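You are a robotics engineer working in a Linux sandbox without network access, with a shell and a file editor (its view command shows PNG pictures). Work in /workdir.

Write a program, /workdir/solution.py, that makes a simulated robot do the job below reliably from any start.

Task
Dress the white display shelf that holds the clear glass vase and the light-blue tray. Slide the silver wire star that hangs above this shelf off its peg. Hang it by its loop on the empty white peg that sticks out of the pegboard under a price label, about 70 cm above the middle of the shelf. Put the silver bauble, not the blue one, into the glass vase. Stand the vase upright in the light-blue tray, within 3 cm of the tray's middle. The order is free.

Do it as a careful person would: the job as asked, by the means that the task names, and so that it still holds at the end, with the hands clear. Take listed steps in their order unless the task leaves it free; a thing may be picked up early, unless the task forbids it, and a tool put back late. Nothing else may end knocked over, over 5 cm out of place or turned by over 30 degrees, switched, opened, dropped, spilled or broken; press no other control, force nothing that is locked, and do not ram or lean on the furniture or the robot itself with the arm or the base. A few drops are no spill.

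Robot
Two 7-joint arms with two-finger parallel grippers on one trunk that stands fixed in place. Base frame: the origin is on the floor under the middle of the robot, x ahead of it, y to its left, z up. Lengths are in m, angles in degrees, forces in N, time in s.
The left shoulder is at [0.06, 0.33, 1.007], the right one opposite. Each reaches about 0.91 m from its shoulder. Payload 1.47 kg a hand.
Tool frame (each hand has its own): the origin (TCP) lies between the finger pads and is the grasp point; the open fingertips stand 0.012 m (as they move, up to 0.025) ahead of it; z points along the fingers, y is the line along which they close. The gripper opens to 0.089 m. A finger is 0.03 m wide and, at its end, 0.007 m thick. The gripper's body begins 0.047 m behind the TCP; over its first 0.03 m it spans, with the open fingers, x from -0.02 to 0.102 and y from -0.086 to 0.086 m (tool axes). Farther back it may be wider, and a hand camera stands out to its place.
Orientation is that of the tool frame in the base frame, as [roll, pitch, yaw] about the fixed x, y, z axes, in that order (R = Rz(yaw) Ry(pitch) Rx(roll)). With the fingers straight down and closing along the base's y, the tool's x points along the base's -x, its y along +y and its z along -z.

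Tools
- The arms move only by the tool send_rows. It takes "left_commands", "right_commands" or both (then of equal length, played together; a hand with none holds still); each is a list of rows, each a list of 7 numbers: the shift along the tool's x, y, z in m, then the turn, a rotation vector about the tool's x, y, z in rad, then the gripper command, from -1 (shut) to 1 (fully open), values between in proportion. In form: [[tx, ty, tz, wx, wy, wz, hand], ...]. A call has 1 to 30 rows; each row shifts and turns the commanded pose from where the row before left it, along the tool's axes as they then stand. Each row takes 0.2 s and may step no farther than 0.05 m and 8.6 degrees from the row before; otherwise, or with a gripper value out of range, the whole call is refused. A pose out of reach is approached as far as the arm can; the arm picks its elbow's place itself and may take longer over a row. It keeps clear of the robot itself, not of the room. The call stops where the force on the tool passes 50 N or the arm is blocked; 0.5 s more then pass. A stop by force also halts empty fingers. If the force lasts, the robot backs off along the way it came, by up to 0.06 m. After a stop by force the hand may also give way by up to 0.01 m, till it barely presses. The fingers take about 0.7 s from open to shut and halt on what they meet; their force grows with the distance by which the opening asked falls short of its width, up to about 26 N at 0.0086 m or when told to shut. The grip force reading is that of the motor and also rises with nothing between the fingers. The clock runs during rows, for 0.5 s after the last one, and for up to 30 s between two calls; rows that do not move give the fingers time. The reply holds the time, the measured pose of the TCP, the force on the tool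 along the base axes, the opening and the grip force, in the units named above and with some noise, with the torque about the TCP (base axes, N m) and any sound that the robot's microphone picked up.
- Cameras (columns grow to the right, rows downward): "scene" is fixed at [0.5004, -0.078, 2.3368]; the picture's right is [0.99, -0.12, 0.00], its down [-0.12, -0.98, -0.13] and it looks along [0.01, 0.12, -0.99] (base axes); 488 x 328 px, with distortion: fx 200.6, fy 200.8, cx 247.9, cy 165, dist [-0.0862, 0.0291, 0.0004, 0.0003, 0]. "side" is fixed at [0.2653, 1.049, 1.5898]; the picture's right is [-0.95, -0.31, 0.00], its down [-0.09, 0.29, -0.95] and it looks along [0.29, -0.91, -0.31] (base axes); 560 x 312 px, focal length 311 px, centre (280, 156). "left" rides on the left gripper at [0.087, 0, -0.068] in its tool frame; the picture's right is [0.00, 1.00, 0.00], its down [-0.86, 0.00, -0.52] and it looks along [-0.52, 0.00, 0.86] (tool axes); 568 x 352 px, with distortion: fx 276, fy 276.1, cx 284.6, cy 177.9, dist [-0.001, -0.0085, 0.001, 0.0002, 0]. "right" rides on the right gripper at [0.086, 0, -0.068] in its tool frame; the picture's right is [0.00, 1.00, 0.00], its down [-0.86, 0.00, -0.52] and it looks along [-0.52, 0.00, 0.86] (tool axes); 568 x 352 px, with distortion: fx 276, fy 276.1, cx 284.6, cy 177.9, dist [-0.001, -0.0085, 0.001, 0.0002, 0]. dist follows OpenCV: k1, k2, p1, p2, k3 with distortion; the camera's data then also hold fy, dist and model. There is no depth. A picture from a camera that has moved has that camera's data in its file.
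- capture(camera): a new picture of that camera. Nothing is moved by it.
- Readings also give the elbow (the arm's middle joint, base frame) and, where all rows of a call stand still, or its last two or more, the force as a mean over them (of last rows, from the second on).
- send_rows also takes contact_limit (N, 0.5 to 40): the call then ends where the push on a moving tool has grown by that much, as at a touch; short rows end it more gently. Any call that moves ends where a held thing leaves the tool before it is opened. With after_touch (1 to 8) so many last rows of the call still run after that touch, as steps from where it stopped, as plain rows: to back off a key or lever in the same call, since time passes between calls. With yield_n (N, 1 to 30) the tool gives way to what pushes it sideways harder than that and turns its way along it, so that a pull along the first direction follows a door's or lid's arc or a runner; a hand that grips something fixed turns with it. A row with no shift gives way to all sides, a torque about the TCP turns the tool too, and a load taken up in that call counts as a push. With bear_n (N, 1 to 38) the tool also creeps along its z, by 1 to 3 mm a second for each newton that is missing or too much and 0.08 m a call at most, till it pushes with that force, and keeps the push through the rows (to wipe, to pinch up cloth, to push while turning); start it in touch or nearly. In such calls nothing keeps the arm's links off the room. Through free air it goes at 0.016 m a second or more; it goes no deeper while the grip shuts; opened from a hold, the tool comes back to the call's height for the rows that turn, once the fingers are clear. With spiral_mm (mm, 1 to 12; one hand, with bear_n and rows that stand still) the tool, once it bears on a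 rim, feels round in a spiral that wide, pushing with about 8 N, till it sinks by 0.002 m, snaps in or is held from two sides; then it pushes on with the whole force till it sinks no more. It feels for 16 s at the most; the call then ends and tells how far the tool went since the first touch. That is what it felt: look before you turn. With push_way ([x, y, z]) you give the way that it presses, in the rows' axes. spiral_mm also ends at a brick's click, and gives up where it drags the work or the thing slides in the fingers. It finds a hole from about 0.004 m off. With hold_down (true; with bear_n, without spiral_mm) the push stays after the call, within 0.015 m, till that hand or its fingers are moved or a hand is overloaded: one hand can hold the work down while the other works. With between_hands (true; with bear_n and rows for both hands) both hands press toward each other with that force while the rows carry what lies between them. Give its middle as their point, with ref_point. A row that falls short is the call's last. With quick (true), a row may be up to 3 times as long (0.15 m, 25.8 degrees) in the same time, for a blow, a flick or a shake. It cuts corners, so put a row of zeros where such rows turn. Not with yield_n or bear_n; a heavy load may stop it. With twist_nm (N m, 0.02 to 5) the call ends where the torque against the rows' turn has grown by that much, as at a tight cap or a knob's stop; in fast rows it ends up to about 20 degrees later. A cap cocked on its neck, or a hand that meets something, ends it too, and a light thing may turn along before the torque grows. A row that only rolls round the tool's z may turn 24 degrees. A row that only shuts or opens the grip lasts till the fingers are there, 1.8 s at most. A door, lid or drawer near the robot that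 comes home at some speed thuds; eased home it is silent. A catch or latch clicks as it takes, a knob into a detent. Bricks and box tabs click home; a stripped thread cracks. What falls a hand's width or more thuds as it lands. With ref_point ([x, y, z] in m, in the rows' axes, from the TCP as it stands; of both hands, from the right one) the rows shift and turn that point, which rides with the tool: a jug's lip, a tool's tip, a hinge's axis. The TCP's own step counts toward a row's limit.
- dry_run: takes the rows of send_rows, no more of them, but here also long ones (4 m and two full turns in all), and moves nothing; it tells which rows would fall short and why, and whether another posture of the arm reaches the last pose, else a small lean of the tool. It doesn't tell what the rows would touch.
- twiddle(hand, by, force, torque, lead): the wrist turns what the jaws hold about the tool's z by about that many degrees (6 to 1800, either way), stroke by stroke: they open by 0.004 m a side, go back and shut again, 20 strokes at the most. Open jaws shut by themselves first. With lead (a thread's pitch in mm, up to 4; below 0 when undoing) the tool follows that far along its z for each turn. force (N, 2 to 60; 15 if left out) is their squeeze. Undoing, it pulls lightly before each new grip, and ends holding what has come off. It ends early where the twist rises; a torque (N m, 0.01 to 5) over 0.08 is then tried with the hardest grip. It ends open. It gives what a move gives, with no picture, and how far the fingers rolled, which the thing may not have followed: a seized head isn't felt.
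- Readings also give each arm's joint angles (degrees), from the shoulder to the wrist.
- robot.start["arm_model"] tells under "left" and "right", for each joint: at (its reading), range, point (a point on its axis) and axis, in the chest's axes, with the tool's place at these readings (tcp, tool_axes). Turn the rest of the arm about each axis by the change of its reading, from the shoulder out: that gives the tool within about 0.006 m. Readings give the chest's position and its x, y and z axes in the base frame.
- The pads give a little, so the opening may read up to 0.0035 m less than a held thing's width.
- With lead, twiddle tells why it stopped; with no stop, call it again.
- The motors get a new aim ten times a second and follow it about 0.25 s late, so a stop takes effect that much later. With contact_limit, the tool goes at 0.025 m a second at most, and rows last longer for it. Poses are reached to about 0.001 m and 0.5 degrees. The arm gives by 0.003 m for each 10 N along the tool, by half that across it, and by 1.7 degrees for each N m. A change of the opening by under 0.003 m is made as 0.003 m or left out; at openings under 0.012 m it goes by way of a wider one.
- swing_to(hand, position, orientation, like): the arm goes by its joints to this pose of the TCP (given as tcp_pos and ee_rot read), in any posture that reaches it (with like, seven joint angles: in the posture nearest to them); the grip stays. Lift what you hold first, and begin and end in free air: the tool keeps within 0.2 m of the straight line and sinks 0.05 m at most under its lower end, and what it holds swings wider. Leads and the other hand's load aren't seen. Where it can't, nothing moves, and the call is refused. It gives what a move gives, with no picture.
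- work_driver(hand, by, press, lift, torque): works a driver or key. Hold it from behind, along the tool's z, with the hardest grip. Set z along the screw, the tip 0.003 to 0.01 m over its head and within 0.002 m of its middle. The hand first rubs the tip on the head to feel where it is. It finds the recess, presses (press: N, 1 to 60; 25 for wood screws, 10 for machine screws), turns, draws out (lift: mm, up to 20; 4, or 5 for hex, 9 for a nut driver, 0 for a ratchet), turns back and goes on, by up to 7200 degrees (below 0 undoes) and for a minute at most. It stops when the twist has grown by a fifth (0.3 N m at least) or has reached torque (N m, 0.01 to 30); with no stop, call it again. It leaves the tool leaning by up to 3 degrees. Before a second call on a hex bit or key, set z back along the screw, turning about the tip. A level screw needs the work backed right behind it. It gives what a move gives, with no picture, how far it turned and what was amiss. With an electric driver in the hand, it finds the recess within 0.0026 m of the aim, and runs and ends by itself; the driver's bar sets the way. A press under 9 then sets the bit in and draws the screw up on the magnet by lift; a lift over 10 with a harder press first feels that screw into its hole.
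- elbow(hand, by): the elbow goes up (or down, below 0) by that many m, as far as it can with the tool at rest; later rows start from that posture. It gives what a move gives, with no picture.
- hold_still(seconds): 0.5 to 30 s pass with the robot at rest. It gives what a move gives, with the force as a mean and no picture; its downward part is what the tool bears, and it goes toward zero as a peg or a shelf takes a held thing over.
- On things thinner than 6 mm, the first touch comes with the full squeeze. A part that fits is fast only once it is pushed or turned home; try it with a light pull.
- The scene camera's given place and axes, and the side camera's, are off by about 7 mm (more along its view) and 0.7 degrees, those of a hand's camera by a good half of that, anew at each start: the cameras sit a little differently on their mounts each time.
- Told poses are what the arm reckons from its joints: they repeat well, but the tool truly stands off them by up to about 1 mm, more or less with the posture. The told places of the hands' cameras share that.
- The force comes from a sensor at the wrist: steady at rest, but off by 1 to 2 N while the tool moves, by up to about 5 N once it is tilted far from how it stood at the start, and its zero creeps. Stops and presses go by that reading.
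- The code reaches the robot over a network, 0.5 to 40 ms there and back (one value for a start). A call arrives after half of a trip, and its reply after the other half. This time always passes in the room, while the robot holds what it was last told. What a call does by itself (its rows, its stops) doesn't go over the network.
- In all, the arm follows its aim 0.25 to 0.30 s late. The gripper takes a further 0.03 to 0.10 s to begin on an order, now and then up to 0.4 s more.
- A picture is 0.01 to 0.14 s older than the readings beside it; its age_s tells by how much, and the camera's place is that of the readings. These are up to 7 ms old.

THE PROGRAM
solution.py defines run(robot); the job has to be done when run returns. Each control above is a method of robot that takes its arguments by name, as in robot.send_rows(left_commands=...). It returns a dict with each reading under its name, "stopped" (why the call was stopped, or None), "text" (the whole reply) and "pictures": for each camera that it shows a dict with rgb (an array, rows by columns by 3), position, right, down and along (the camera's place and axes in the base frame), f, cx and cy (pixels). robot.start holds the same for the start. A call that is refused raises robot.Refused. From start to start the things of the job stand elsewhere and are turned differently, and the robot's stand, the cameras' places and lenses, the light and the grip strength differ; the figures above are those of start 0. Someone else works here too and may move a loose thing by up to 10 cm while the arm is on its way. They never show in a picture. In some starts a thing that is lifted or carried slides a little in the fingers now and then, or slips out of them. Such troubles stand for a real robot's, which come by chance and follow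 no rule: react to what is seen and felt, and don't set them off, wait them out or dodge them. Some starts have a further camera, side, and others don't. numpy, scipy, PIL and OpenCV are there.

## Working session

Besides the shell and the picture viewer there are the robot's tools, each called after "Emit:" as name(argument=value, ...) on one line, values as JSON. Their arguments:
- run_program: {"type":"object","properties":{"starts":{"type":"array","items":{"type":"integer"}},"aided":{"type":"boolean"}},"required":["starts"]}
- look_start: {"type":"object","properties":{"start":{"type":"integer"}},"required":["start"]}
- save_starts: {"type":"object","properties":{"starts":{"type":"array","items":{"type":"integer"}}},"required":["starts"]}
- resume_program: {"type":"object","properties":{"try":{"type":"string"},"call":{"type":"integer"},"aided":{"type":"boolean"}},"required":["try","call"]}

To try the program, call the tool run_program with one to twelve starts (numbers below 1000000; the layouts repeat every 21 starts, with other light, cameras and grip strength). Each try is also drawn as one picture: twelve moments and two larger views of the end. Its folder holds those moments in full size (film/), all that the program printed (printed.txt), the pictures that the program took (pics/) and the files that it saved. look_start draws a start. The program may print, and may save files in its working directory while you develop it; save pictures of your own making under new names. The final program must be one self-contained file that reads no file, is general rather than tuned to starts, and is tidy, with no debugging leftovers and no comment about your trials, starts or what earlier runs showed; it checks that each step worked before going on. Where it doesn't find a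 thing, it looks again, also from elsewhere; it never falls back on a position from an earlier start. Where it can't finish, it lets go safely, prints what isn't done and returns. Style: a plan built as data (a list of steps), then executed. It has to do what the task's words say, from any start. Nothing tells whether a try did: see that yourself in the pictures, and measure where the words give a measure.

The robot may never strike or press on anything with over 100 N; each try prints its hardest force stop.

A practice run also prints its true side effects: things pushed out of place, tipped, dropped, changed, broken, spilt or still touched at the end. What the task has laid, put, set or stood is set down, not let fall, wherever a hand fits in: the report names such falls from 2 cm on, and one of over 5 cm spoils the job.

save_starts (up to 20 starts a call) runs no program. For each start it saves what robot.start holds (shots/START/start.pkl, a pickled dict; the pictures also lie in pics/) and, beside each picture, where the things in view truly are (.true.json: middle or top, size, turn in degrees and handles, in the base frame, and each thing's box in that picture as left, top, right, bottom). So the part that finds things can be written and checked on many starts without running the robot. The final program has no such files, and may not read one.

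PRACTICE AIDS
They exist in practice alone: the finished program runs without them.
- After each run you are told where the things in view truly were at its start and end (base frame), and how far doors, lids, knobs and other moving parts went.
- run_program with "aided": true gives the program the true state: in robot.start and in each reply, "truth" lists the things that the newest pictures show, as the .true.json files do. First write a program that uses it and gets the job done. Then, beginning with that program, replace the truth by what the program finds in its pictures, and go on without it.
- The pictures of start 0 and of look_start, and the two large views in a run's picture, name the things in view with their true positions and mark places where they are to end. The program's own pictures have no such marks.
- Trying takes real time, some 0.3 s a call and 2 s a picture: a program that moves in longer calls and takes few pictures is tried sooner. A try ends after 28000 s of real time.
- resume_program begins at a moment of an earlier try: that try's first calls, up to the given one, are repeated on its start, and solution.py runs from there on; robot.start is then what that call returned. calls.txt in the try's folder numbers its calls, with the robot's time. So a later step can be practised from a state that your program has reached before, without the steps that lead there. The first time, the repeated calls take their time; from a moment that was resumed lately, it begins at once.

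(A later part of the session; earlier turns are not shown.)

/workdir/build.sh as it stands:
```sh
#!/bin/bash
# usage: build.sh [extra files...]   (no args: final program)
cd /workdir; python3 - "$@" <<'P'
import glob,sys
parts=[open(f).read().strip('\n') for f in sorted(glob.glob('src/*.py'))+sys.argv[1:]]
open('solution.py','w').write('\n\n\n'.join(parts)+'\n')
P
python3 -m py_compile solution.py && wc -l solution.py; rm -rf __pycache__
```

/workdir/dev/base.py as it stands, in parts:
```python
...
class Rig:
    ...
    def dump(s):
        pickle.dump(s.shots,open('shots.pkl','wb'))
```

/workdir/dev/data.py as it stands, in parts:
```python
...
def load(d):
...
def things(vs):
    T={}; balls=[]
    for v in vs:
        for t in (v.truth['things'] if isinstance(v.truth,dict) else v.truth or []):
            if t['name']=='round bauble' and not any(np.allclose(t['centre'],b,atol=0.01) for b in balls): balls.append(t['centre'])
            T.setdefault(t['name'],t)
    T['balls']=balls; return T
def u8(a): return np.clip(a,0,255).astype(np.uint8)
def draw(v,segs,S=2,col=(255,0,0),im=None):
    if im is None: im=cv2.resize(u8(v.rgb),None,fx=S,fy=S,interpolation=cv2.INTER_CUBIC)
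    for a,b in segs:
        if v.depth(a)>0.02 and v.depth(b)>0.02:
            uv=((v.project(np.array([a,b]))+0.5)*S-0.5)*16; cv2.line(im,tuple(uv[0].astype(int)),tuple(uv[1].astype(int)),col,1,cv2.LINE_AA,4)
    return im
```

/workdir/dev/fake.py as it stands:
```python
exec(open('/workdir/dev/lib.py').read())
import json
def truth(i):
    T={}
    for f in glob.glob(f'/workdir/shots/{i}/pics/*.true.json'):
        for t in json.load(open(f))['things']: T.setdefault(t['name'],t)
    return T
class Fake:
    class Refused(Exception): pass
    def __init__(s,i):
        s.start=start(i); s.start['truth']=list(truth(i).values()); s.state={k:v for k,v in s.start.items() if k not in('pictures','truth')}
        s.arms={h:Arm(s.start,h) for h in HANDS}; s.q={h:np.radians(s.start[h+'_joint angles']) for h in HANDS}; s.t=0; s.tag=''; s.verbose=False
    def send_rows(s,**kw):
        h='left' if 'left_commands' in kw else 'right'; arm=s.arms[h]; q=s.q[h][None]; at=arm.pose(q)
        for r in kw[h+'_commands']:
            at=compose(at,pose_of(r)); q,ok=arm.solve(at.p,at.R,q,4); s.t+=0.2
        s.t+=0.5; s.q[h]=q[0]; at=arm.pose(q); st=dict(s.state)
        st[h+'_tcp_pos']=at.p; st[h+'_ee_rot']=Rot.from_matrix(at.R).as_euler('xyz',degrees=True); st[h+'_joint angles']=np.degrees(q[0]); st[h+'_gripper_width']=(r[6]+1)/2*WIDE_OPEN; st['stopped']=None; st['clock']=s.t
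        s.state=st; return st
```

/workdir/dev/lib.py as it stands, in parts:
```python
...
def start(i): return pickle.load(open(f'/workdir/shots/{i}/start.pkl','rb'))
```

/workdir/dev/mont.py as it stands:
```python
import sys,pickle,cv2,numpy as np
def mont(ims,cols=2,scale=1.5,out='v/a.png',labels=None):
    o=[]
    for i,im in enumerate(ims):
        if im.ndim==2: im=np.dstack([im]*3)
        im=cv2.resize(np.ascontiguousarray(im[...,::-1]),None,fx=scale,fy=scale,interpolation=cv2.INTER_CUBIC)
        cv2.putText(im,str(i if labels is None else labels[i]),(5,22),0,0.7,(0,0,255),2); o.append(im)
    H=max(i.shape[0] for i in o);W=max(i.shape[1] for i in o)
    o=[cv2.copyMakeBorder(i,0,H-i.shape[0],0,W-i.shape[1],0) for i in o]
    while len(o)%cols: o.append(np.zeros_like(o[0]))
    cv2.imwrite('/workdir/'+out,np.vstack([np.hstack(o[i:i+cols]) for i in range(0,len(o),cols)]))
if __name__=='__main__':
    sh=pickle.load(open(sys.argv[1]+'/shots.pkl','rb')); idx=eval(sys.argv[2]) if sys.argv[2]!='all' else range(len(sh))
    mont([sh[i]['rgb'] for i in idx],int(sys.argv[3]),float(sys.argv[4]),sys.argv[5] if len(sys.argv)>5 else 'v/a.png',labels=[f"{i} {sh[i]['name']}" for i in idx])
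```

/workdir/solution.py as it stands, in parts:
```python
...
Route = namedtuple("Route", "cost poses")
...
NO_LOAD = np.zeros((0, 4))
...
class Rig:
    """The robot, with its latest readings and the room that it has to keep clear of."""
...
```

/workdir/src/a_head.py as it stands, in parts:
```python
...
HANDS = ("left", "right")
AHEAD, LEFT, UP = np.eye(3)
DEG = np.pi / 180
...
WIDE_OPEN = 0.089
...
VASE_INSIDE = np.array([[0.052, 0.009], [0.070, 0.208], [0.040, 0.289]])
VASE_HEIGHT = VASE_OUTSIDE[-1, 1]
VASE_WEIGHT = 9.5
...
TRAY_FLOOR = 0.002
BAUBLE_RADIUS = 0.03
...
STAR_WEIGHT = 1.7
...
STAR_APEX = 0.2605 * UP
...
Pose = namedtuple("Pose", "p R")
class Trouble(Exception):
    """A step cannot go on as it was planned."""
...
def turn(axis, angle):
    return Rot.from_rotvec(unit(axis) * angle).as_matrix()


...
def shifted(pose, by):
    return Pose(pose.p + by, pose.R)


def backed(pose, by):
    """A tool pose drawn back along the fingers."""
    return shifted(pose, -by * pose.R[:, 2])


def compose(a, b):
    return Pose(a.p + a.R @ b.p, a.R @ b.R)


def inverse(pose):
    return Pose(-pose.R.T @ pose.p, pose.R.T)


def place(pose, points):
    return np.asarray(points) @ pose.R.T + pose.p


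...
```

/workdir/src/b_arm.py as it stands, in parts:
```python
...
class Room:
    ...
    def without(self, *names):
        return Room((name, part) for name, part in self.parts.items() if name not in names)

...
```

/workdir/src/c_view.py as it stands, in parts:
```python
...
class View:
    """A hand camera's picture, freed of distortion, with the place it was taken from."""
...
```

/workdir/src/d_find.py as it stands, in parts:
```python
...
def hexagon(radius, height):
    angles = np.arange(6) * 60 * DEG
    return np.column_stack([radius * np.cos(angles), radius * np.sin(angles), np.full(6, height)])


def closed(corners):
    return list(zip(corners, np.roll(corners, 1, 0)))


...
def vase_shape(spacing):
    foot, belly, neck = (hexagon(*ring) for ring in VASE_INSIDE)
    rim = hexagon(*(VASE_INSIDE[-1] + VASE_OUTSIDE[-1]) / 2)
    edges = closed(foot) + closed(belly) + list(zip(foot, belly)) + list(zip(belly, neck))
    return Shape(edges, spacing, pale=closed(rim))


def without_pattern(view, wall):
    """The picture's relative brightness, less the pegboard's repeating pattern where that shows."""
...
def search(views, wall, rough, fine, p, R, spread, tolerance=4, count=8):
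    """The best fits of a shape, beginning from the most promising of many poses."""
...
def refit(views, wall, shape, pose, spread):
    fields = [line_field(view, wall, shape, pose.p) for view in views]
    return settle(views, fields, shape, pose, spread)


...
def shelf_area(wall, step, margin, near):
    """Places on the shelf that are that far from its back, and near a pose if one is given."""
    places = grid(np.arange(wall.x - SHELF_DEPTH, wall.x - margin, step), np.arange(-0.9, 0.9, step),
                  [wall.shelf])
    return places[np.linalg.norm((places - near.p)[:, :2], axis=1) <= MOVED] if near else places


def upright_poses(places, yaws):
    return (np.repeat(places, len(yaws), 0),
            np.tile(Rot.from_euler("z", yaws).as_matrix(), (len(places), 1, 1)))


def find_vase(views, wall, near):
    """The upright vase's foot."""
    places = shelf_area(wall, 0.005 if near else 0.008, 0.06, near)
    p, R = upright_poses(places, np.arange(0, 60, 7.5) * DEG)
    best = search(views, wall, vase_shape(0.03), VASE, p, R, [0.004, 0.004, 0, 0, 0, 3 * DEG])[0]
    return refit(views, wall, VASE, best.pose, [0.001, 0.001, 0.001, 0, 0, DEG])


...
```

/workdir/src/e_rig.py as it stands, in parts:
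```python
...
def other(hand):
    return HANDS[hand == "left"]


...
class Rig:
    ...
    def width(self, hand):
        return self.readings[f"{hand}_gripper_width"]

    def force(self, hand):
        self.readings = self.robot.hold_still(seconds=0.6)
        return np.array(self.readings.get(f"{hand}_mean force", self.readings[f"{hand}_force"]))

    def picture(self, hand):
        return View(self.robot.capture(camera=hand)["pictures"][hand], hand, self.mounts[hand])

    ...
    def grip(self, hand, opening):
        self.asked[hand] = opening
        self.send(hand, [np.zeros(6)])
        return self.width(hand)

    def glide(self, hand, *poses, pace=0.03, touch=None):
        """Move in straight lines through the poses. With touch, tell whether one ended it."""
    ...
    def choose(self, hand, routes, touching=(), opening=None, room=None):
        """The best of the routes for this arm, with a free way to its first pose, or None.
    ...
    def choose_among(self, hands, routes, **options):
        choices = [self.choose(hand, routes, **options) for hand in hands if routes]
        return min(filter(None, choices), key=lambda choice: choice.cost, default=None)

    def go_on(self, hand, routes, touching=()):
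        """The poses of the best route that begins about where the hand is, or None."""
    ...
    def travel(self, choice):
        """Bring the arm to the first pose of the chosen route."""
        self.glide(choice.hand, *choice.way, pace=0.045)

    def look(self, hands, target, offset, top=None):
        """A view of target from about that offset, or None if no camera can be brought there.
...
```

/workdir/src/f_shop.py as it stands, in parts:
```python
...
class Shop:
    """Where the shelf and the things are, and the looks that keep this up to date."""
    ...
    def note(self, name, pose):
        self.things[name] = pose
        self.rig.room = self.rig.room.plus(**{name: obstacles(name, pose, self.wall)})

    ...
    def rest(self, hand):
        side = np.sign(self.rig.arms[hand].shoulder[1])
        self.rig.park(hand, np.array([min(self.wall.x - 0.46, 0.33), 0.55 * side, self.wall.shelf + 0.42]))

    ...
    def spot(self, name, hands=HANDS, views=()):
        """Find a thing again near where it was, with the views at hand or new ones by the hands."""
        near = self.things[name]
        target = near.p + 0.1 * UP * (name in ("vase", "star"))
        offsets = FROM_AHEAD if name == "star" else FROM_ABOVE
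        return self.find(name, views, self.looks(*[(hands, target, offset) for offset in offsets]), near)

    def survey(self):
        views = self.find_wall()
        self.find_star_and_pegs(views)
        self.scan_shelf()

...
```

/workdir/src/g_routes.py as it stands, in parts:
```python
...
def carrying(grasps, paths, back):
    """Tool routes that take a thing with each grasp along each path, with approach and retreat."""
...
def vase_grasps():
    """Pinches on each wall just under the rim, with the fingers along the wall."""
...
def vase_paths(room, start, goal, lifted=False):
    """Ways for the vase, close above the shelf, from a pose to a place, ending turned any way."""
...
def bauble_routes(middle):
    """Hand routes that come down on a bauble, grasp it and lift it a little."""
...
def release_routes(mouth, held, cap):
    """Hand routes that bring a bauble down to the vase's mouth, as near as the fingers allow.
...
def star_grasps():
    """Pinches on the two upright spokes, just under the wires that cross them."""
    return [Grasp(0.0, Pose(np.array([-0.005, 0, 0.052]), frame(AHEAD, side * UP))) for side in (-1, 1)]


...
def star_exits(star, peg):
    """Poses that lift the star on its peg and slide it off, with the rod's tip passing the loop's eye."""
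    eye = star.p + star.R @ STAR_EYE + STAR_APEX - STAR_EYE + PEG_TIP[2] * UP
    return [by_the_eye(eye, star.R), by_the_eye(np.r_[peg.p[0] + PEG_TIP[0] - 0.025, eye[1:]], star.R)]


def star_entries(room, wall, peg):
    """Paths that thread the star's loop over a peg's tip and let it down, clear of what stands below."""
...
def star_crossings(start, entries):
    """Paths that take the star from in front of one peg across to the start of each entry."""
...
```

```bash
cd /workdir; cat > src/h_job.py <<'E'
# ---------------------------------------------------------------- the steps of the job

Hold = namedtuple("Hold", "hand name grasp home")
STAR_AND_PEGS = ("star", "old peg", "new peg")


class Job:
    """The steps. Each one checks its own result and raises Trouble if that isn't right."""

    def __init__(self, robot):
        self.rig = Rig(robot)
        self.shop = Shop(self.rig)
        self.things = self.shop.things
        self.hold = None
        self.busy = None

    # Taking and carrying.

    def reach(self, name, hands, opening, routes, touching):
        """Bring a hand in front of a thing, following the thing if it was moved meanwhile."""
        rig = self.rig
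        for _ in range(4):
            choice = rig.choose_among(hands, routes(), touching=touching, opening=opening)
            if not choice:
                raise Trouble(f"no hand can get at the {name}")
            hand = choice.hand
            rig.grip(hand, opening)
            rig.travel(choice)
            self.shop.spot(name, [other(hand)], [rig.picture(hand)])
            poses = rig.go_on(hand, routes(), touching)
            if poses:
                return hand, poses
            self.shop.rest(other(hand))
        raise Trouble(f"the {name} isn't where the hand comes for it")

    def seize(self, hand, name, poses):
        """Move in and shut the fingers. Gives the force on the hand while it was still empty."""
        rig = self.rig
        rig.glide(hand, poses[0])
        empty, self.busy = rig.force(hand), hand
        if rig.glide(hand, poses[1], pace=0.005, touch=4):
            raise Trouble(f"the fingers met something on their way to the {name}")
        rig.grip(hand, 0.0)
        home = self.things[name]
        self.hold = Hold(hand, name, compose(inverse(home), poses[1]), home)
        return empty

    def carried(self):
        """Where the held thing is now."""
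        hand, name, grasp, _ = self.hold
        self.shop.note(name, compose(self.rig.pose(hand), inverse(grasp)))
        return self.things[name]

    def carry(self, *poses, **options):
        """Move the held thing through these poses of its own."""
        tools = [compose(pose, self.hold.grasp) for pose in poses]
        touched = self.rig.glide(self.hold.hand, *tools, **options)
        self.carried()
        return touched

    def pick_path(self, paths, touching):
        """The best of the held thing's paths that the arm can follow from where it is."""
        hand, name, grasp, _ = self.hold
        routes = [Route(cost, poses[1:]) for cost, poses in carrying([Grasp(0, grasp)], paths, 0.06)]
        tools = self.rig.go_on(hand, routes, touching)
        if not tools:
            raise Trouble(f"there is no free way for the {name}")
        return [compose(tool, inverse(grasp)) for tool in tools[:-1]]

    def regard(self, shape, views):
        """See how the held thing sits in the fingers now."""
        hand, name, _, _ = self.hold
        tool = self.rig.pose(hand)
        pose, score = find_held(views, self.shop.wall, shape, self.carried(), tool)
        if score < FINDERS[name][1]:
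            raise Trouble(f"the {name} isn't to be seen in the hand")
        self.hold = self.hold._replace(grasp=compose(inverse(pose), tool))
        return self.carried()

    def release(self, opening):
        """Open the fingers and draw them back."""
        rig, hand = self.rig, self.busy
        rig.grip(hand, opening)
        self.hold, self.busy, rig.load[hand] = None, None, NO_LOAD
        rig.glide(hand, backed(rig.pose(hand), 0.06), pace=0.005, touch=5)

    def clear_hands(self):
        for hand in HANDS:
            self.shop.rest(hand)
            if self.rig.asked[hand] < WIDE_OPEN:
                self.rig.grip(hand, WIDE_OPEN)

    # The bauble.

    def mouth(self):
        return self.things["vase"].p + VASE_HEIGHT * UP

    def take_bauble(self):
        rig, name = self.rig, "silver bauble"
        releases = release_routes(self.mouth(), 0.006 * UP, None)
        hands = [hand for hand in HANDS if rig.choose(hand, releases, ["vase"], BAUBLE_OPENING)]
        hand, poses = self.reach(name, hands, BAUBLE_OPENING,
                                 lambda: bauble_routes(self.things[name].p), [name])
        self.seize(hand, name, poses)
        self.check_bauble_held()
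        rig.glide(hand, poses[2], pace=0.01)
        rig.load[hand] = np.array([[*inverse(self.hold.grasp).p, BAUBLE_RADIUS + 0.002]])
        rig.room = rig.room.without(name)

    def check_bauble_held(self):
        if abs(self.rig.width(self.hold.hand) - 2 * BAUBLE_RADIUS) > 0.006:
            raise Trouble("the bauble isn't well between the fingers")

    def lower_bauble_into_vase(self):
        rig, hand, held = self.rig, self.hold.hand, inverse(self.hold.grasp)

        def routes():
            return release_routes(self.mouth(), held.p, held.R[:, 2])

        hand, poses = self.reach("vase", [hand], 0.0, routes, ["vase"])
        self.check_bauble_held()
        if rig.glide(hand, *poses, pace=0.005, touch=4):
            raise Trouble("the hand met the vase")
        self.check_bauble_held()
        self.release(BAUBLE_OPENING)

    def bauble_in_vase(self):
        return True

    # The vase.

    def tray_floor(self):
        return self.things["tray"].p + TRAY_FLOOR * UP

    def take_vase(self):
        def routes():
            paths = vase_paths(self.rig.room, self.things["vase"], self.tray_floor())
            return carrying(vase_grasps(), paths, 0.06)

        hand, poses = self.reach("vase", HANDS, RIM_OPENING, routes, ["vase"])
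        empty = self.seize(hand, "vase", poses)
        self.carry(shifted(self.hold.home, 0.015 * UP), pace=0.005)
        if empty[2] - self.rig.force(hand)[2] < 0.6 * VASE_WEIGHT:
            raise Trouble("the vase hasn't come up with the hand")

    def carry_vase_to_tray(self):
        rig, hand = self.rig, self.hold.hand
        for _ in range(5):
            path = self.pick_path(vase_paths(rig.room, self.carried(), self.tray_floor()), ["vase"])
            self.carry(*path[1:-1], pace=0.02)
            view = rig.picture(hand)
            vase = self.regard(VASE, [view])
            self.shop.spot("tray", [other(hand)], [view])
            if np.linalg.norm((vase.p - self.tray_floor())[:2]) < 0.005 and vase.R[2, 2] > np.cos(3 * DEG):
                return
        raise Trouble("the vase doesn't come to rest over the tray's middle")

    def set_vase_down(self):
        vase = self.carried()
        floor = self.tray_floor()[2]
        if not self.carry(Pose(np.r_[vase.p[:2], floor - 0.012], vase.R), pace=0.002, touch=5):
            raise Trouble("the vase has met no floor")
        if self.carried().p[2] > floor + 0.008:
            raise Trouble("the vase has met something above the tray's floor")
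        self.release(RIM_OPENING)

    def vase_in_tray(self):
        view = self.rig.look(HANDS, self.things["vase"].p + 0.08 * UP, (-0.3, -0.1, 0.25))
        vase, tray = (self.shop.spot(name, HANDS, filter(None, [view])) for name in ("vase", "tray"))
        return np.linalg.norm((vase.p - tray.p)[:2]) < 0.02

    # The star.

    def entries(self, peg):
        return star_entries(self.rig.room, self.shop.wall, self.things[peg])

    def take_star(self):
        def routes():
            star = self.things["star"]
            lifted, free = star_exits(star, self.things["old peg"])
            paths = [Route(cost, [star, lifted, *poses])
                     for cost, poses in star_crossings(free, self.entries("new peg"))]
            return carrying(star_grasps(), paths, 0.07)

        hand, poses = self.reach("star", HANDS, WIRE_OPENING, routes, STAR_AND_PEGS)
        empty = self.seize(hand, "star", poses)
        lifted, free = star_exits(self.hold.home, self.things["old peg"])
        self.carry(lifted, pace=0.005)
        if empty[2] - self.rig.force(hand)[2] < 0.5 * STAR_WEIGHT:
            raise Trouble("the star hasn't come up with the hand")
        if self.carry(free, pace=0.005, touch=4):
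            raise Trouble("the star has caught on its peg")

    def carry_star_to_peg(self):
        path = self.pick_path(star_crossings(self.carried(), self.entries("new peg")), STAR_AND_PEGS)
        self.carry(*path[1:4], pace=0.02)

    def hang_star(self):
        rig, hand, peg = self.rig, self.hold.hand, self.things["new peg"]
        side = np.sign(rig.arms[other(hand)].shoulder[1])
        view = rig.look([other(hand)], peg.p - 0.09 * UP, (-0.22, 0.24 * side, 0.0))
        self.regard(STAR, list(filter(None, [view, rig.picture(hand)])))
        path = self.pick_path(self.entries("new peg"), STAR_AND_PEGS)
        self.carry(path[0])
        if self.carry(*path[1:-1], pace=0.005, touch=4):
            raise Trouble("the star's loop has met the peg")
        free = rig.force(hand)
        for height in np.arange(0.006, -0.012, -0.001):
            self.carry(shifted(path[-1], height * UP))
            if rig.force(hand)[2] - free[2] > 0.4 * STAR_WEIGHT:
                return self.release(WIRE_OPENING)
        raise Trouble("the peg doesn't take the star's weight")

    def star_on_peg(self):
        star, peg = self.shop.spot("star"), self.things["new peg"]
        off = place(star, STAR_APEX) - peg.p
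        return off[0] > 0 and np.linalg.norm(off[1:]) < 0.012

    def let_go(self):
        if self.busy:
            self.release(self.rig.width(self.busy) + 0.02)
E
cat > src/i_plan.py <<'E'
# ---------------------------------------------------------------- the plan

Task = namedtuple("Task", "goal steps check")


def make_plan(job):
    return [
        Task("the silver bauble lies in the vase",
             [job.clear_hands, job.take_bauble, job.lower_bauble_into_vase], job.bauble_in_vase),
        Task("the vase stands in the middle of the tray",
             [job.clear_hands, job.take_vase, job.carry_vase_to_tray, job.set_vase_down], job.vase_in_tray),
        Task("the star hangs on the empty peg",
             [job.clear_hands, job.take_star, job.carry_star_to_peg, job.hang_star], job.star_on_peg),
    ]


def run(robot):
    job = Job(robot)
    job.shop.survey()
    for task in make_plan(job):
        try:
            for step in task.steps:
                step()
            print(task.goal, task.check())
        except Trouble as trouble:
            print(trouble)
            job.let_go()
    job.clear_hands()
E
cat > dev/wrap.py <<'E'


# ---- development wrapper (not part of the final program)
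import pickle as _pickle, time as _time, traceback as _tb
SPY = None
def _say(*a): print(*a, file=SPY.log, flush=True)
def _fmt(p): return '%s %s' % (np.round(p.p, 4).tolist(), np.degrees(Rot.from_matrix(p.R).as_rotvec()).round(1).tolist()) if p is not None else None
class _Spy:
    def __init__(s, robot):
        s._r = robot; s.start = robot.start; s.Refused = robot.Refused; s.shots = []; s.calls = []; s.tag = 'start'
        s.last = {k: v for k, v in robot.start.items() if k not in ('pictures', 'truth', 'arm_model')}; s.n = 0
        s.log = open('log.txt', 'w'); s.finds = []
    def keep(s, c, p, truth):
        p = dict(p); p.update(cam=c, name=s.tag, truth=truth, state=s.last, call=s.n); s.shots.append(p)
    def __getattr__(s, name):
        def call(**kw):
            try: rep = getattr(s._r, name)(**kw)
            except s.Refused as e:
                print('   REFUSED', name, str(e)[:150], file=s.log, flush=True); s.n += 1; raise
            s.n += 1
            if 'left_tcp_pos' in rep: s.last = {k: v for k, v in rep.items() if k not in ('pictures', 'truth')}
            if name == 'capture':
                s.keep(kw['camera'], rep['pictures'][kw['camera']], rep.get('truth'))
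                print(s.n, 'shot', len(s.shots) - 1, kw['camera'], s.tag, file=s.log, flush=True)
            else:
                h = kw.get('hand') or ('left' if 'left_commands' in kw else 'right' if 'right_commands' in kw else None); l = s.last
                extra = '%d rows lim %s' % (len(kw[h + '_commands']), kw.get('contact_limit')) if name == 'send_rows' else ''
                heard = [x for x in rep['text'].split('\n') if 'heard' in x]
                if h: print(s.n, 't', l['clock'], h, extra, l[h + '_tcp_pos'], 'q', [round(a) for a in l[h + '_joint angles']], 'F', l[h + '_force'], 'w', l[h + '_gripper_width'], 'g', l[h + '_grasp_force'], rep['stopped'] or '', *heard, file=s.log, flush=True)
                else: print(s.n, 't', l['clock'], name, l.get('left_mean force'), l.get('right_mean force'), *heard, file=s.log, flush=True)
            return rep
        return call
def _wrap_method(cls, name):
    f = getattr(cls, name)
    def g(self, *a, **k):
        old = SPY.tag; SPY.tag = name; _say('==', name, *[x for x in a if isinstance(x, str)])
        try: return f(self, *a, **k)
        except Trouble as e: _say('   !!', name, e); raise
        finally: SPY.tag = old
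    g.__name__ = name; setattr(cls, name, g)
def _wrap_finder(label, f):
    def g(views, *a, **k):
        t = _time.time(); r = f(views, *a, **k); ids = [v.shot for v in views]
        _say('   find', label, ids, _fmt(r.pose), 's%.2f' % r.score, '%.1fs' % (_time.time() - t))
        SPY.finds.append((label, ids, None if r.pose is None else tuple(r.pose), float(r.score))); return r
    return g
for _n in list(vars(Job)):
    if _n not in ('__init__', 'carried', 'carry', 'mouth', 'tray_floor', 'entries', 'check_bauble_held', 'pick_path') and callable(getattr(Job, _n)) and not _n.startswith('_'): _wrap_method(Job, _n)
for _n in ('find_wall', 'find_star_and_pegs', 'measure_peg', 'scan_shelf', 'spot'): _wrap_method(Shop, _n)
for _k, (_f, _e) in list(FINDERS.items()): FINDERS[_k] = (_wrap_finder(_k, _f), _e)
find_held = _wrap_finder('held', find_held)
_picture = Rig.picture
def _pic(self, hand):
    v = _picture(self, hand); v.shot = len(SPY.shots) - 1; SPY.rig = self; return v
Rig.picture = _pic
_among = Rig.choose_among
def _am(self, hands, routes, **k):
    t = _time.time(); c = _among(self, hands, routes, **k); _say('   choose', hands, len(routes), c and (c.hand, round(c.cost, 1)), '%.1fs' % (_time.time() - t)); return c
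Rig.choose_among = _am
_init = Shop.__init__
def _in(self, *a): _init(self, *a); SPY.shop = self
Shop.__init__ = _in
_inner = run
def run(robot):
    global SPY
    SPY = _Spy(robot); t0 = _time.time(); c0 = _time.process_time()
    try: _inner(SPY)
    except Exception: _tb.print_exc()
    finally:
        _pickle.dump(SPY.shots, open('shots.pkl', 'wb'))
        _pickle.dump(dict(finds=SPY.finds, mounts=SPY.rig.mounts, wall=tuple(SPY.shop.wall or ()), things={k: tuple(v) for k, v in SPY.shop.things.items()}), open('state.pkl', 'wb'))
        print('calls', SPY.n, 'shots', len(SPY.shots), 'clock', SPY.last.get('clock'), 'real %.0f cpu %.0f' % (_time.time() - t0, _time.process_time() - c0))
E
./build.sh dev/wrap.py
```

```text
1645 solution.py
```

Emit:
run_program(starts=[0])

```text
start 0: the program ran to its end; ended at 184 s after 71 calls; force stops 0; side effects: none; picture: runs/013_start0/film.png
truly, at the start (base frame, m): wire star middle [0.596, 0.384, 1.275], turned -90.0 degrees; picture peg top [0.69, -0.011, 1.458], turned -90.0 degrees; round bauble middle [0.59, 0.142, 0.797], turned 109.0 degrees; vase top [0.557, -0.455, 0.772], turned 169.0 degrees; faceted glass vase middle [0.557, -0.455, 0.904], turned 169.0 degrees; weighing tray floor top [0.599, -0.022, 0.762], turned 7.0 degrees
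truly, at the end (base frame, m): wire star middle [0.596, 0.384, 1.275], turned -90.0 degrees; picture peg top [0.69, -0.011, 1.458], turned -90.0 degrees; round bauble middle [0.611, -0.022, 0.811], turned 56.0 degrees; vase top [0.6, -0.021, 0.774], turned 169.0 degrees; faceted glass vase middle [0.6, -0.021, 0.906], turned 169.0 degrees; weighing tray floor top [0.599, -0.022, 0.762], turned 7.0 degrees; small glitter penguin middle [0.624, -0.663, 1.138], turned -60.0 degrees
the silver bauble lies in the vase True
the vase stands in the middle of the tray False
Traceback (most recent call last):
  File "solution.py", line 1640, in run
    try: _inner(SPY)
         ~~~~~~^^^^^
  File "solution.py", line 1568, in run
    step()
    ~~~~^^
  File "solution.py", line 1610, in g
    try: return f(self, *a, **k)
                ~^^^^^^^^^^^^^^^
  File "solution.py", line 1507, in take_star
    hand, poses = self.reach("star", HANDS, WIRE_OPENING, routes, STAR_AND_PEGS)
                  ~~~~~~~~~~^^^^^^^^^^^^^^^^^^^^^^^^^^^^^^^^^^^^^^^^^^^^^^^^^^^^
  File "solution.py", line 1610, in g
    try: return f(self, *a, **k)
                ~^^^^^^^^^^^^^^^
  File "solution.py", line 1345, in reach
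    choice = rig.choose_among(hands, routes(), touching=touching, opening=opening)
                                     ~~~~~~^^
  File "solution.py", line 1504, in routes
    for cost, poses in star_crossings(free, self.entries("new peg"))]
                                            ~~~~~~~~~~~~^^^^^^^^^^^
  File "solution.py", line 1497, in entries
    return star_entries(self.rig.room, self.shop.wall, self.things[peg])
  File "solution.py", line 1296, in star_entries
    room, paths = Room({name: room.parts[name] for name in LOOSE}), []
                              ~~~~~~~~~~^^^^^^
KeyError: 'silver bauble'
calls 71 shots 21 clock 184.4 real 207 cpu 37
```

```bash
cd /workdir; wc -l src/*; cut -c1-190 runs/013_start0/log.txt | sed -n '18,200p'
```

```text
  121 src/a_head.py
  140 src/b_arm.py
  184 src/c_view.py
  318 src/d_find.py
  248 src/e_rig.py
  165 src/f_shop.py
  132 src/g_routes.py
  221 src/h_job.py
   28 src/i_plan.py
 1557 total
12 t 27.6 right 10 rows lim None [0.3884, -0.2172, 1.3794] q [68, -72, -27, 154, 15, -21, -52] F [-0.2, -0.3, 0.0] w 0.0887 g 0.0 
13 shot 6 right find_wall
   choose ['right'] 200 ('right', np.float64(3.2)) 0.7s
14 t 35.0 right 30 rows lim None [0.4038, -0.0174, 1.1609] q [51, -17, 19, 136, -91, 78, -99] F [0.7, -0.6, 0.1] w 0.0887 g 0.0 
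15 t 36.3 right 4 rows lim None [0.4058, 0.0007, 1.2343] q [46, -12, 24, 137, -114, 92, -106] F [0.4, -0.5, 0.2] w 0.0887 g 0.1 
16 shot 7 right find_wall
== find_star_and_pegs
   find star [2, 3, 4, 5, 6, 7] [0.5969, 0.3827, 1.2228] [0.8, 0.0, -0.2] s0.58 3.9s
== measure_peg new peg
   choose ['right'] 200 ('right', np.float64(1.8)) 0.8s
17 t 48.7 right 30 rows lim None [0.3013, 0.097, 1.3267] q [64, -30, -5, 140, -9, -23, 0] F [-0.5, 0.4, -0.3] w 0.0887 g 0.0 
18 t 51.9 right 13 rows lim None [0.4874, -0.0812, 1.4152] q [63, -22, -10, 121, 51, -39, 38] F [0.0, -0.3, 0.3] w 0.0887 g 0.0 
19 shot 8 right measure_peg
   choose ['right'] 200 ('right', np.float64(1.8)) 0.5s
20 t 59.0 right 30 rows lim None [0.4309, 0.0689, 1.2156] q [26, -20, 27, 124, -81, 35, -29] F [0.4, -0.1, 0.2] w 0.0887 g 0.1 
21 t 61.2 right 8 rows lim None [0.488, -0.0223, 1.3765] q [14, -24, 28, 120, -125, 46, -47] F [0.1, -0.6, 0.3] w 0.0887 g 0.0 
22 shot 9 right measure_peg
   find new peg [8, 9] [0.5789, -0.0108, 1.4541] [0.0, 0.0, 0.0] s1.45 0.3s
== measure_peg old peg
   choose ['left'] 200 ('left', np.float64(1.1)) 0.8s
23 t 65.3 left 12 rows lim None [0.4719, 0.4596, 1.4503] q [19, -44, -28, 117, 74, 27, -13] F [0.4, -1.0, 0.0] w 0.0887 g 0.0 
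24 shot 10 left measure_peg
   choose ['left'] 200 ('left', np.float64(1.8)) 0.6s
25 t 72.4 left 29 rows lim None [0.4316, 0.3601, 1.4329] q [5, -52, -9, 139, -18, -5, -123] F [0.8, -1.2, -0.7] w 0.0887 g 0.2 
26 shot 11 left measure_peg
   find old peg [10, 11] [0.4906, 0.3857, 1.4845] [0.0, -0.0, 0.0] s0.94 0.4s
== scan_shelf
   choose ['left'] 200 ('left', np.float64(3.8)) 0.8s
27 t 77.2 left 15 rows lim None [0.4545, 0.3869, 1.0857] q [20, -42, -38, 142, 21, 49, -95] F [0.3, -0.3, -0.2] w 0.0887 g 0.0 
28 shot 12 left scan_shelf
   choose ['right'] 200 ('right', np.float64(0.7)) 0.7s
29 t 83.6 right 25 rows lim None [0.5099, 0.019, 1.1745] q [19, -2, 28, 97, -29, 61, 56] F [0.0, -0.2, 0.2] w 0.0887 g 0.0 
30 shot 13 right scan_shelf
   choose ['right'] 200 ('right', np.float64(0.4)) 0.7s
31 t 86.3 right 7 rows lim None [0.511, -0.2105, 1.1747] q [12, -27, 6, 123, -11, 50, 22] F [0.1, -0.1, 0.0] w 0.0887 g 0.0 
32 shot 14 right scan_shelf
   choose ['right'] 200 ('right', np.float64(0.4)) 0.7s
33 t 89.1 right 7 rows lim None [0.5115, -0.411, 1.1751] q [13, -31, -20, 125, -8, 48, -4] F [0.3, 0.0, 0.2] w 0.0887 g 0.1 
34 shot 15 right scan_shelf
   find vase [12, 13, 14, 15] [0.5557, -0.4546, 0.7625] [-0.0, -0.0, 48.8] s0.55 3.3s
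   find tray [12, 13, 14, 15] [0.5989, -0.0231, 0.761] [0.0, 0.0, 7.2] s0.91 3.5s
   find silver bauble [12, 13, 14, 15] [0.5897, 0.1408, 0.791] [0.0, -0.0, -0.0] s0.72 0.6s
   find blue bauble [12, 13, 14, 15] [0.5783, 0.2263, 0.791] [0.0, -0.0, -0.0] s1.00 0.6s
== clear_hands
35 t 100.5 left 9 rows lim None [0.3318, 0.5562, 1.1882] q [-9, -51, -41, 132, 24, 66, -56] F [1.3, -0.4, -0.2] w 0.0887 g 0.1 
36 t 103.1 right 6 rows lim None [0.3314, -0.533, 1.2034] q [5, -51, -28, 121, -14, 77, -19] F [0.7, 0.5, 0.3] w 0.0887 g 0.0 
== take_bauble
== reach silver bauble
   choose ['right'] 240 ('right', np.float64(1.1)) 1.1s
37 t 105.9 right 1 rows lim None [0.331, -0.5332, 1.2035] q [5, -51, -28, 121, -14, 78, -18] F [0.2, -0.1, 0.3] w 0.08 g 0.1 
38 t 110.9 right 21 rows lim None [0.5739, 0.1195, 0.8617] q [43, 35, -4, 92, 16, 35, -32] F [-0.2, 0.2, -0.3] w 0.08 g 0.2 
39 shot 16 right reach
== spot silver bauble
   find silver bauble [16] [0.5912, 0.1399, 0.791] [-0.0, 0.0, -0.0] s0.74 0.1s
== seize right silver bauble
40 t 111.8 right 1 rows lim None [0.5786, 0.1167, 0.8628] q [43, 36, -4, 91, 16, 36, -32] F [0.0, 0.4, -0.1] w 0.08 g 0.1 
41 t 112.9 hold_still [0.83, -0.14, -0.29] [-0.15, 0.21, -0.15]
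42 t 116.5 right 15 rows lim 4 [0.5909, 0.1379, 0.7967] q [43, 46, -3, 85, 16, 31, -32] F [-0.1, 0.2, -0.2] w 0.08 g 0.1 
43 t 118.2 right 1 rows lim None [0.5907, 0.138, 0.7964] q [43, 46, -3, 85, 16, 31, -32] F [0.0, 0.2, 0.1] w 0.0595 g 25.8 
44 t 119.9 right 5 rows lim None [0.5899, 0.1378, 0.8367] q [43, 42, -4, 84, 15, 35, -30] F [-0.1, 0.0, 0.0] w 0.0595 g 25.9 
== lower_bauble_into_vase
== reach vase
   choose ['right'] 240 ('right', np.float64(0.4)) 0.6s
45 t 121.3 right 1 rows lim None [0.5901, 0.1377, 0.8367] q [43, 42, -3, 84, 15, 36, -30] F [0.0, 0.3, -0.1] w 0.0595 g 25.9 
46 t 126.3 right 18 rows lim None [0.5553, -0.4544, 1.1161] q [16, -9, -32, 106, 6, 64, -34] F [0.0, 0.1, 0.1] w 0.0595 g 26.0 
47 shot 17 right reach
== spot vase
   find vase [17] [0.5567, -0.4554, 0.7664] [0.0, -0.0, 48.9] s0.32 0.5s
48 t 130.1 right 9 rows lim 4 [0.5532, -0.4566, 1.0793] q [16, -9, -32, 112, 7, 58, -34] F [0.2, 0.0, -0.1] w 0.0595 g 26.1 
== release
49 t 131.0 right 1 rows lim None [0.5531, -0.4566, 1.0793] q [16, -9, -32, 112, 7, 58, -34] F [0.1, -0.1, 0.2] w 0.08 g 0.1  heard: thud
50 t 134.0 right 12 rows lim 5 [0.534, -0.4612, 1.1362] q [19, -13, -34, 106, 3, 67, -32] F [0.2, 0.0, 0.1] w 0.08 g 0.0 
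== bauble_in_vase
== clear_hands
51 t 136.3 right 6 rows lim None [0.3358, -0.5092, 1.1817] q [4, -47, -28, 121, -7, 81, -23] F [-0.3, 0.1, 0.0] w 0.08 g 0.1 
52 t 137.2 right 1 rows lim None [0.3369, -0.5094, 1.182] q [4, -46, -28, 121, -7, 81, -23] F [0.1, 0.0, 0.0] w 0.0887 g 0.0 
== take_vase
== reach vase
   choose ('left', 'right') 3240 ('right', np.float64(0.8)) 1.6s
53 t 140.1 right 1 rows lim None [0.3369, -0.5094, 1.182] q [4, -46, -28, 121, -7, 81, -23] F [0.2, 0.0, 0.0] w 0.0301 g 0.0 
54 t 142.4 right 8 rows lim None [0.5723, -0.4692, 1.1046] q [20, -3, -30, 103, -12, 65, -56] F [0.1, -0.1, -0.3] w 0.0301 g 0.1 
55 shot 18 right reach
== spot vase
   find vase [18] [0.5564, -0.4558, 0.7604] [0.0, 0.0, 48.6] s0.51 0.4s
== seize right vase
56 t 144.1 right 1 rows lim None [0.5707, -0.469, 1.0997] q [20, -4, -30, 104, -12, 64, -55] F [0.1, -0.1, 0.2] w 0.0301 g 0.1 
57 t 145.2 hold_still [0.89, -0.24, -0.18] [0.18, -0.02, 0.17]
58 t 148.4 right 13 rows lim 4 [0.5855, -0.482, 1.0415] q [18, 1, -31, 109, -10, 54, -57] F [0.1, 0.0, 0.4] w 0.0301 g 0.0 
59 t 149.6 right 1 rows lim None [0.5854, -0.4819, 1.0411] q [18, 1, -31, 109, -10, 54, -57] F [-1.2, -0.2, 0.1] w 0.0031 g 23.7 
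60 t 150.9 right 4 rows lim None [0.5862, -0.4806, 1.0566] q [18, 0, -31, 107, -10, 57, -58] F [0.2, 0.0, -10.0] w 0.0031 g 23.8 
61 t 152.0 hold_still [0.9, -0.16, -0.23] [0.21, -0.04, -9.61]
== carry_vase_to_tray
62 t 157.5 right 24 rows lim None [0.6287, -0.0494, 1.0693] q [42, 29, -14, 65, -11, 81, -17] F [0.0, -0.1, -9.6] w 0.0031 g 24.0 
63 shot 19 right carry_vase_to_tray
== regard
   find held [19] [0.5988, -0.0229, 0.7897] [0.2, 0.7, 48.5] s0.66 0.3s
== spot tray
   find tray [19] [0.5976, -0.0224, 0.761] [0.0, -0.0, 7.0] s0.67 0.1s
== set_vase_down
64 t 162.1 right 20 rows lim 5 [0.628, -0.0486, 1.0432] q [42, 28, -13, 70, -12, 76, -16] F [1.0, -0.1, -7.3] w 0.0031 g 23.6 stopped in row 18 (right hand): the force on the tool changed by
== release
65 t 163.0 right 1 rows lim None [0.6281, -0.0486, 1.0437] q [42, 28, -13, 70, -12, 76, -16] F [0.3, 0.0, 0.3] w 0.0301 g 0.0 
66 t 166.0 right 12 rows lim 5 [0.6137, -0.0363, 1.0998] q [42, 30, -13, 59, -11, 87, -17] F [-0.1, 0.1, 0.1] w 0.0301 g 0.0 
== vase_in_tray
   choose ('left', 'right') 200 ('left', np.float64(1.5)) 1.4s
67 t 172.5 left 22 rows lim None [0.346, -0.0578, 1.0153] q [-9, -46, 71, 144, -30, 22, 37] F [0.8, -0.4, -0.3] w 0.0887 g 0.1 
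68 shot 20 left vase_in_tray
== spot vase
   find vase [20] [0.6169, -0.0078, 0.7598] [-0.0, 0.0, 8.4] s0.35 0.5s
== spot tray
   find tray [20] [0.5973, -0.0245, 0.761] [0.0, 0.0, 7.3] s0.70 0.1s
== clear_hands
69 t 178.2 left 20 rows lim None [0.3539, 0.5591, 1.21] q [-8, -41, -19, 120, -14, 72, -18] F [0.3, -0.4, -0.4] w 0.0887 g 0.1 
70 t 183.3 right 17 rows lim None [0.3192, -0.5524, 1.1779] q [9, -52, -38, 120, -10, 80, -28] F [0.2, 0.0, 0.1] w 0.0301 g 0.0 
71 t 184.4 right 1 rows lim None [0.3193, -0.5524, 1.1784] q [9, -52, -37, 120, -10, 80, -28] F [0.1, 0.0, 0.2] w 0.0883 g 0.0 
== take_star
== reach star
```

```bash
cd /workdir; python3 dev/mont.py runs/013_start0 "range(14,21)" 3 1.1
```

```text
(no output)
```

View /workdir/v/a.png

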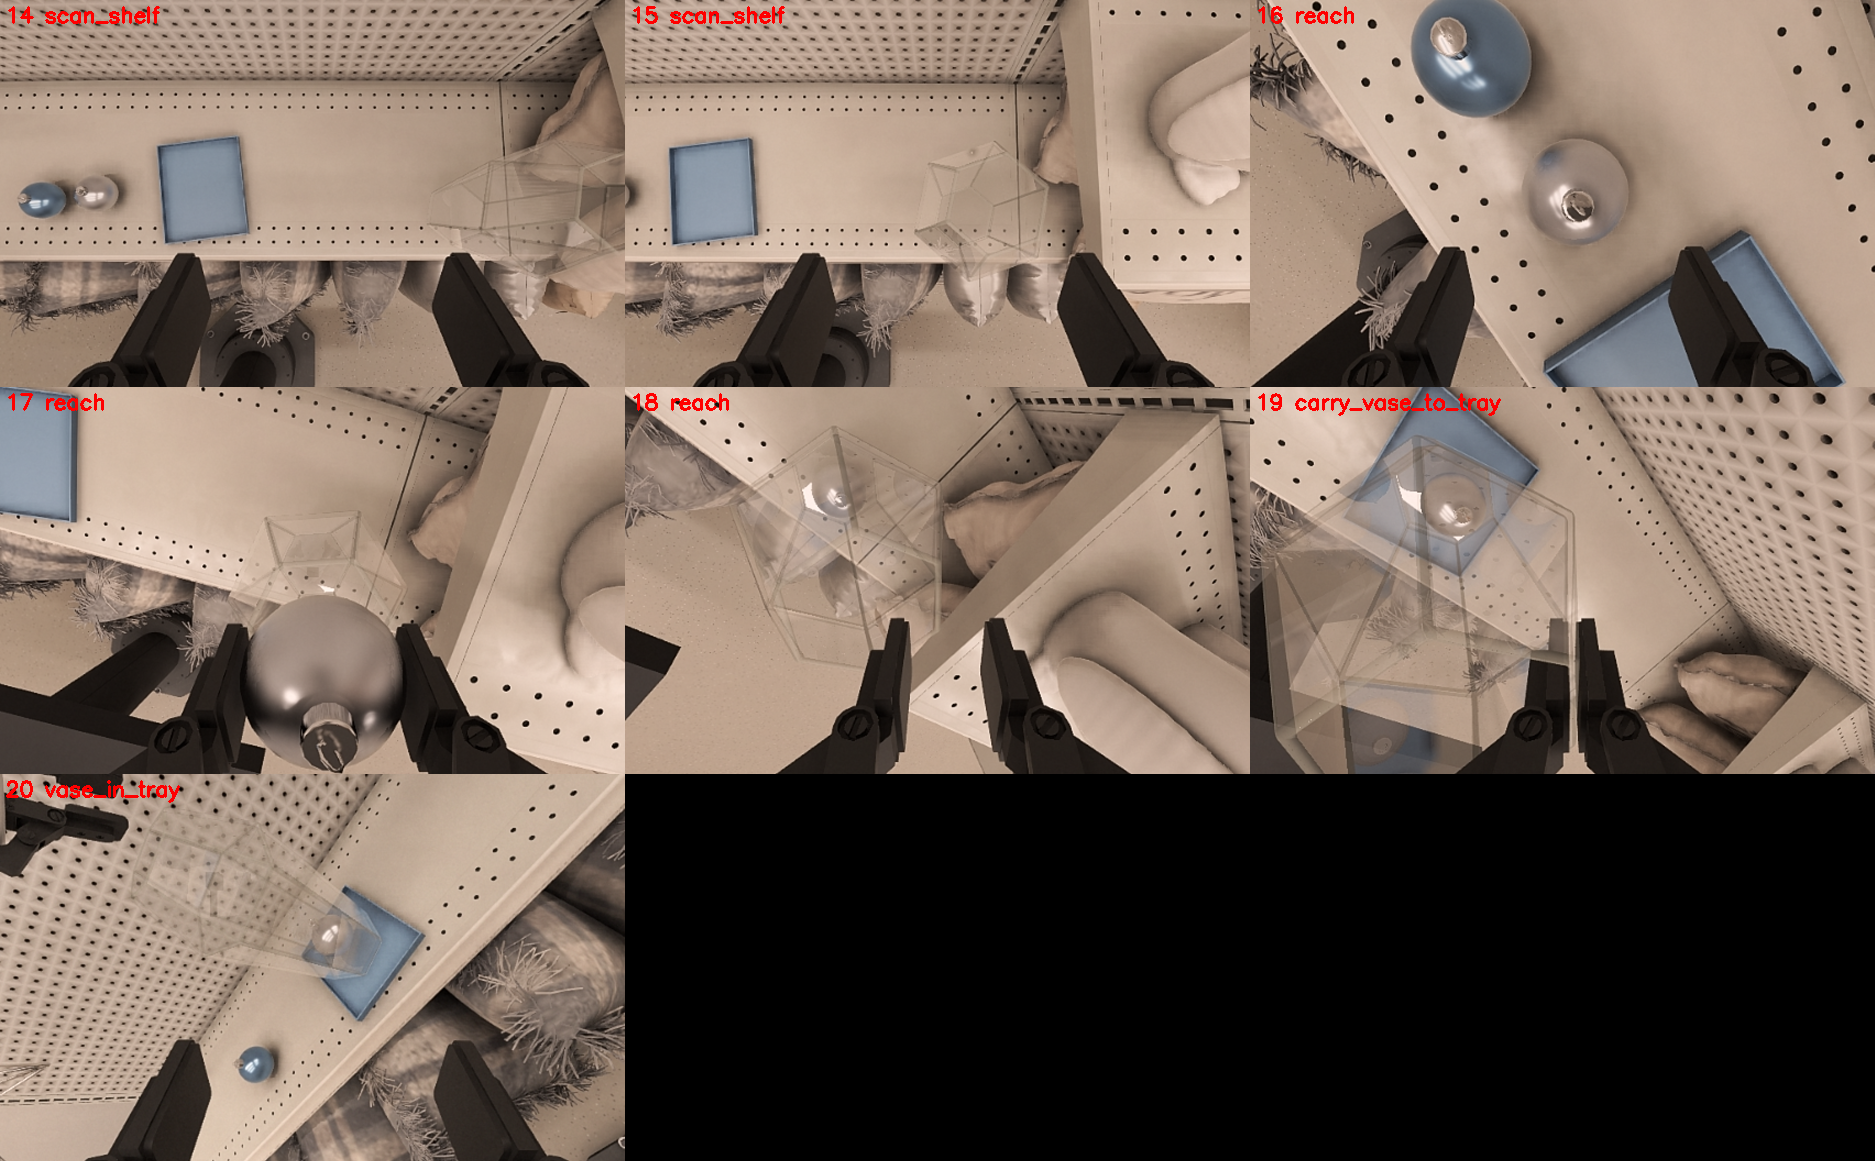

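```bash
cd /workdir; cat >> dev/data.py <<'E'
def loadrun(d):
    d=d if d.startswith('/') else '/workdir/runs/'+d
    sh=pickle.load(open(d+'/shots.pkl','rb')); st=pickle.load(open(d+'/state.pkl','rb')); vs=[]
    for p in sh:
        v=View(p,p['cam'],st['mounts'][p['cam']]); v.tag=p['name']; v.state=p['state']; vs.append(v)
        h=p['cam']; v.tool=Pose(np.array(v.state[h+'_tcp_pos']),Rot.from_euler('xyz',v.state[h+'_ee_rot'],degrees=True).as_matrix())
    return vs,Wall(*st['wall']),st
def fm(s): return '%s %s s%.2f'%(s.pose.p.round(4),np.degrees(Rot.from_matrix(s.pose.R).as_rotvec()).round(1),s.score) if s.pose else 'none'
def vase_lines(pose):
    foot,belly,neck=(place(pose,hexagon(*r)) for r in VASE_INSIDE); return closed(foot)+closed(belly)+closed(neck)+list(zip(foot,belly))+list(zip(belly,neck))
E
cat > dev/u10.py <<'E'
exec(open('/workdir/dev/data.py').read())
vs,wall,st=loadrun('013_start0'); v=vs[20]; P=Pose(np.array([0.6,-0.021,0.762]),turn(UP,49*DEG))
print(fm(refit([v],wall,VASE,P,[0.001,0.001,0,0,0,DEG]))); s=find_vase([v],wall,P); print(fm(s))
places = shelf_area(wall, 0.005, 0.06, P); p, R = upright_poses(places, np.arange(0, 60, 7.5) * DEG)
for s in search([v], wall, vase_shape(0.03), VASE, p, R, [0.004, 0.004, 0, 0, 0, 3 * DEG],count=20): print(fm(s))
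mont([draw(v,[],3)[100:750,300:1250],draw(v,vase_lines(P),3)[100:750,300:1250],cv2.resize(u8(128+800*without_pattern(v,wall)),None,fx=3,fy=3)[100:750,300:1250]],2,1)
E
python3 dev/u10.py
```

```text
[ 0.6005 -0.0221  0.762 ] [ 0.  0. 48.] s0.36
[ 0.6169 -0.0078  0.7598] [-0.   0.   8.4] s0.35
[ 0.6158 -0.0082  0.761 ] [-0.  -0.   8.4] s0.34
[ 0.6156 -0.0082  0.761 ] [-0.   0.   8.4] s0.34
[ 0.602  -0.0213  0.761 ] [ 0.   0.  47.7] s0.34
[ 0.6028 -0.021   0.761 ] [  0.   -0.  -12.4] s0.34
[ 0.5918 -0.0256  0.761 ] [ 0.   0.  48.6] s0.33
[0.6912 0.0107 0.761 ] [ 0.   0.  51.6] s0.30
[0.6959 0.0094 0.761 ] [-0.  -0.  48.3] s0.27
[ 0.6178 -0.0246  0.761 ] [ 0.   0.  32.2] s0.24
[ 0.6224 -0.0018  0.761 ] [-0.  0. 55.] s0.23
[ 0.6032 -0.0329  0.761 ] [ 0.  -0.  28.7] s0.23
[0.6774 0.0092 0.761 ] [ 0.  -0.  32.4] s0.22
[0.7098 0.0229 0.761 ] [ 0.  -0.  -2.9] s0.21
[ 0.6004 -0.0426  0.761 ] [ 0.  -0.   8.4] s0.20
[ 0.5586 -0.0632  0.761 ] [ 0.  -0.  37.6] s0.19
[0.6842 0.0508 0.761 ] [ 0.  -0.  32.7] s0.18
[0.6844 0.0509 0.761 ] [-0.  -0.  32.7] s0.18
[ 0.5532 -0.0367  0.761 ] [ 0.  -0.  -0.2] s0.16
[ 0.6193 -0.0323  0.761 ] [-0.   0.   7.6] s0.16
[ 0.5557 -0.0825  0.761 ] [-0.  -0.  19.2] s0.14
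[ 0.5502 -0.0544  0.761 ] [-0.  -0.  55.4] s0.13
```

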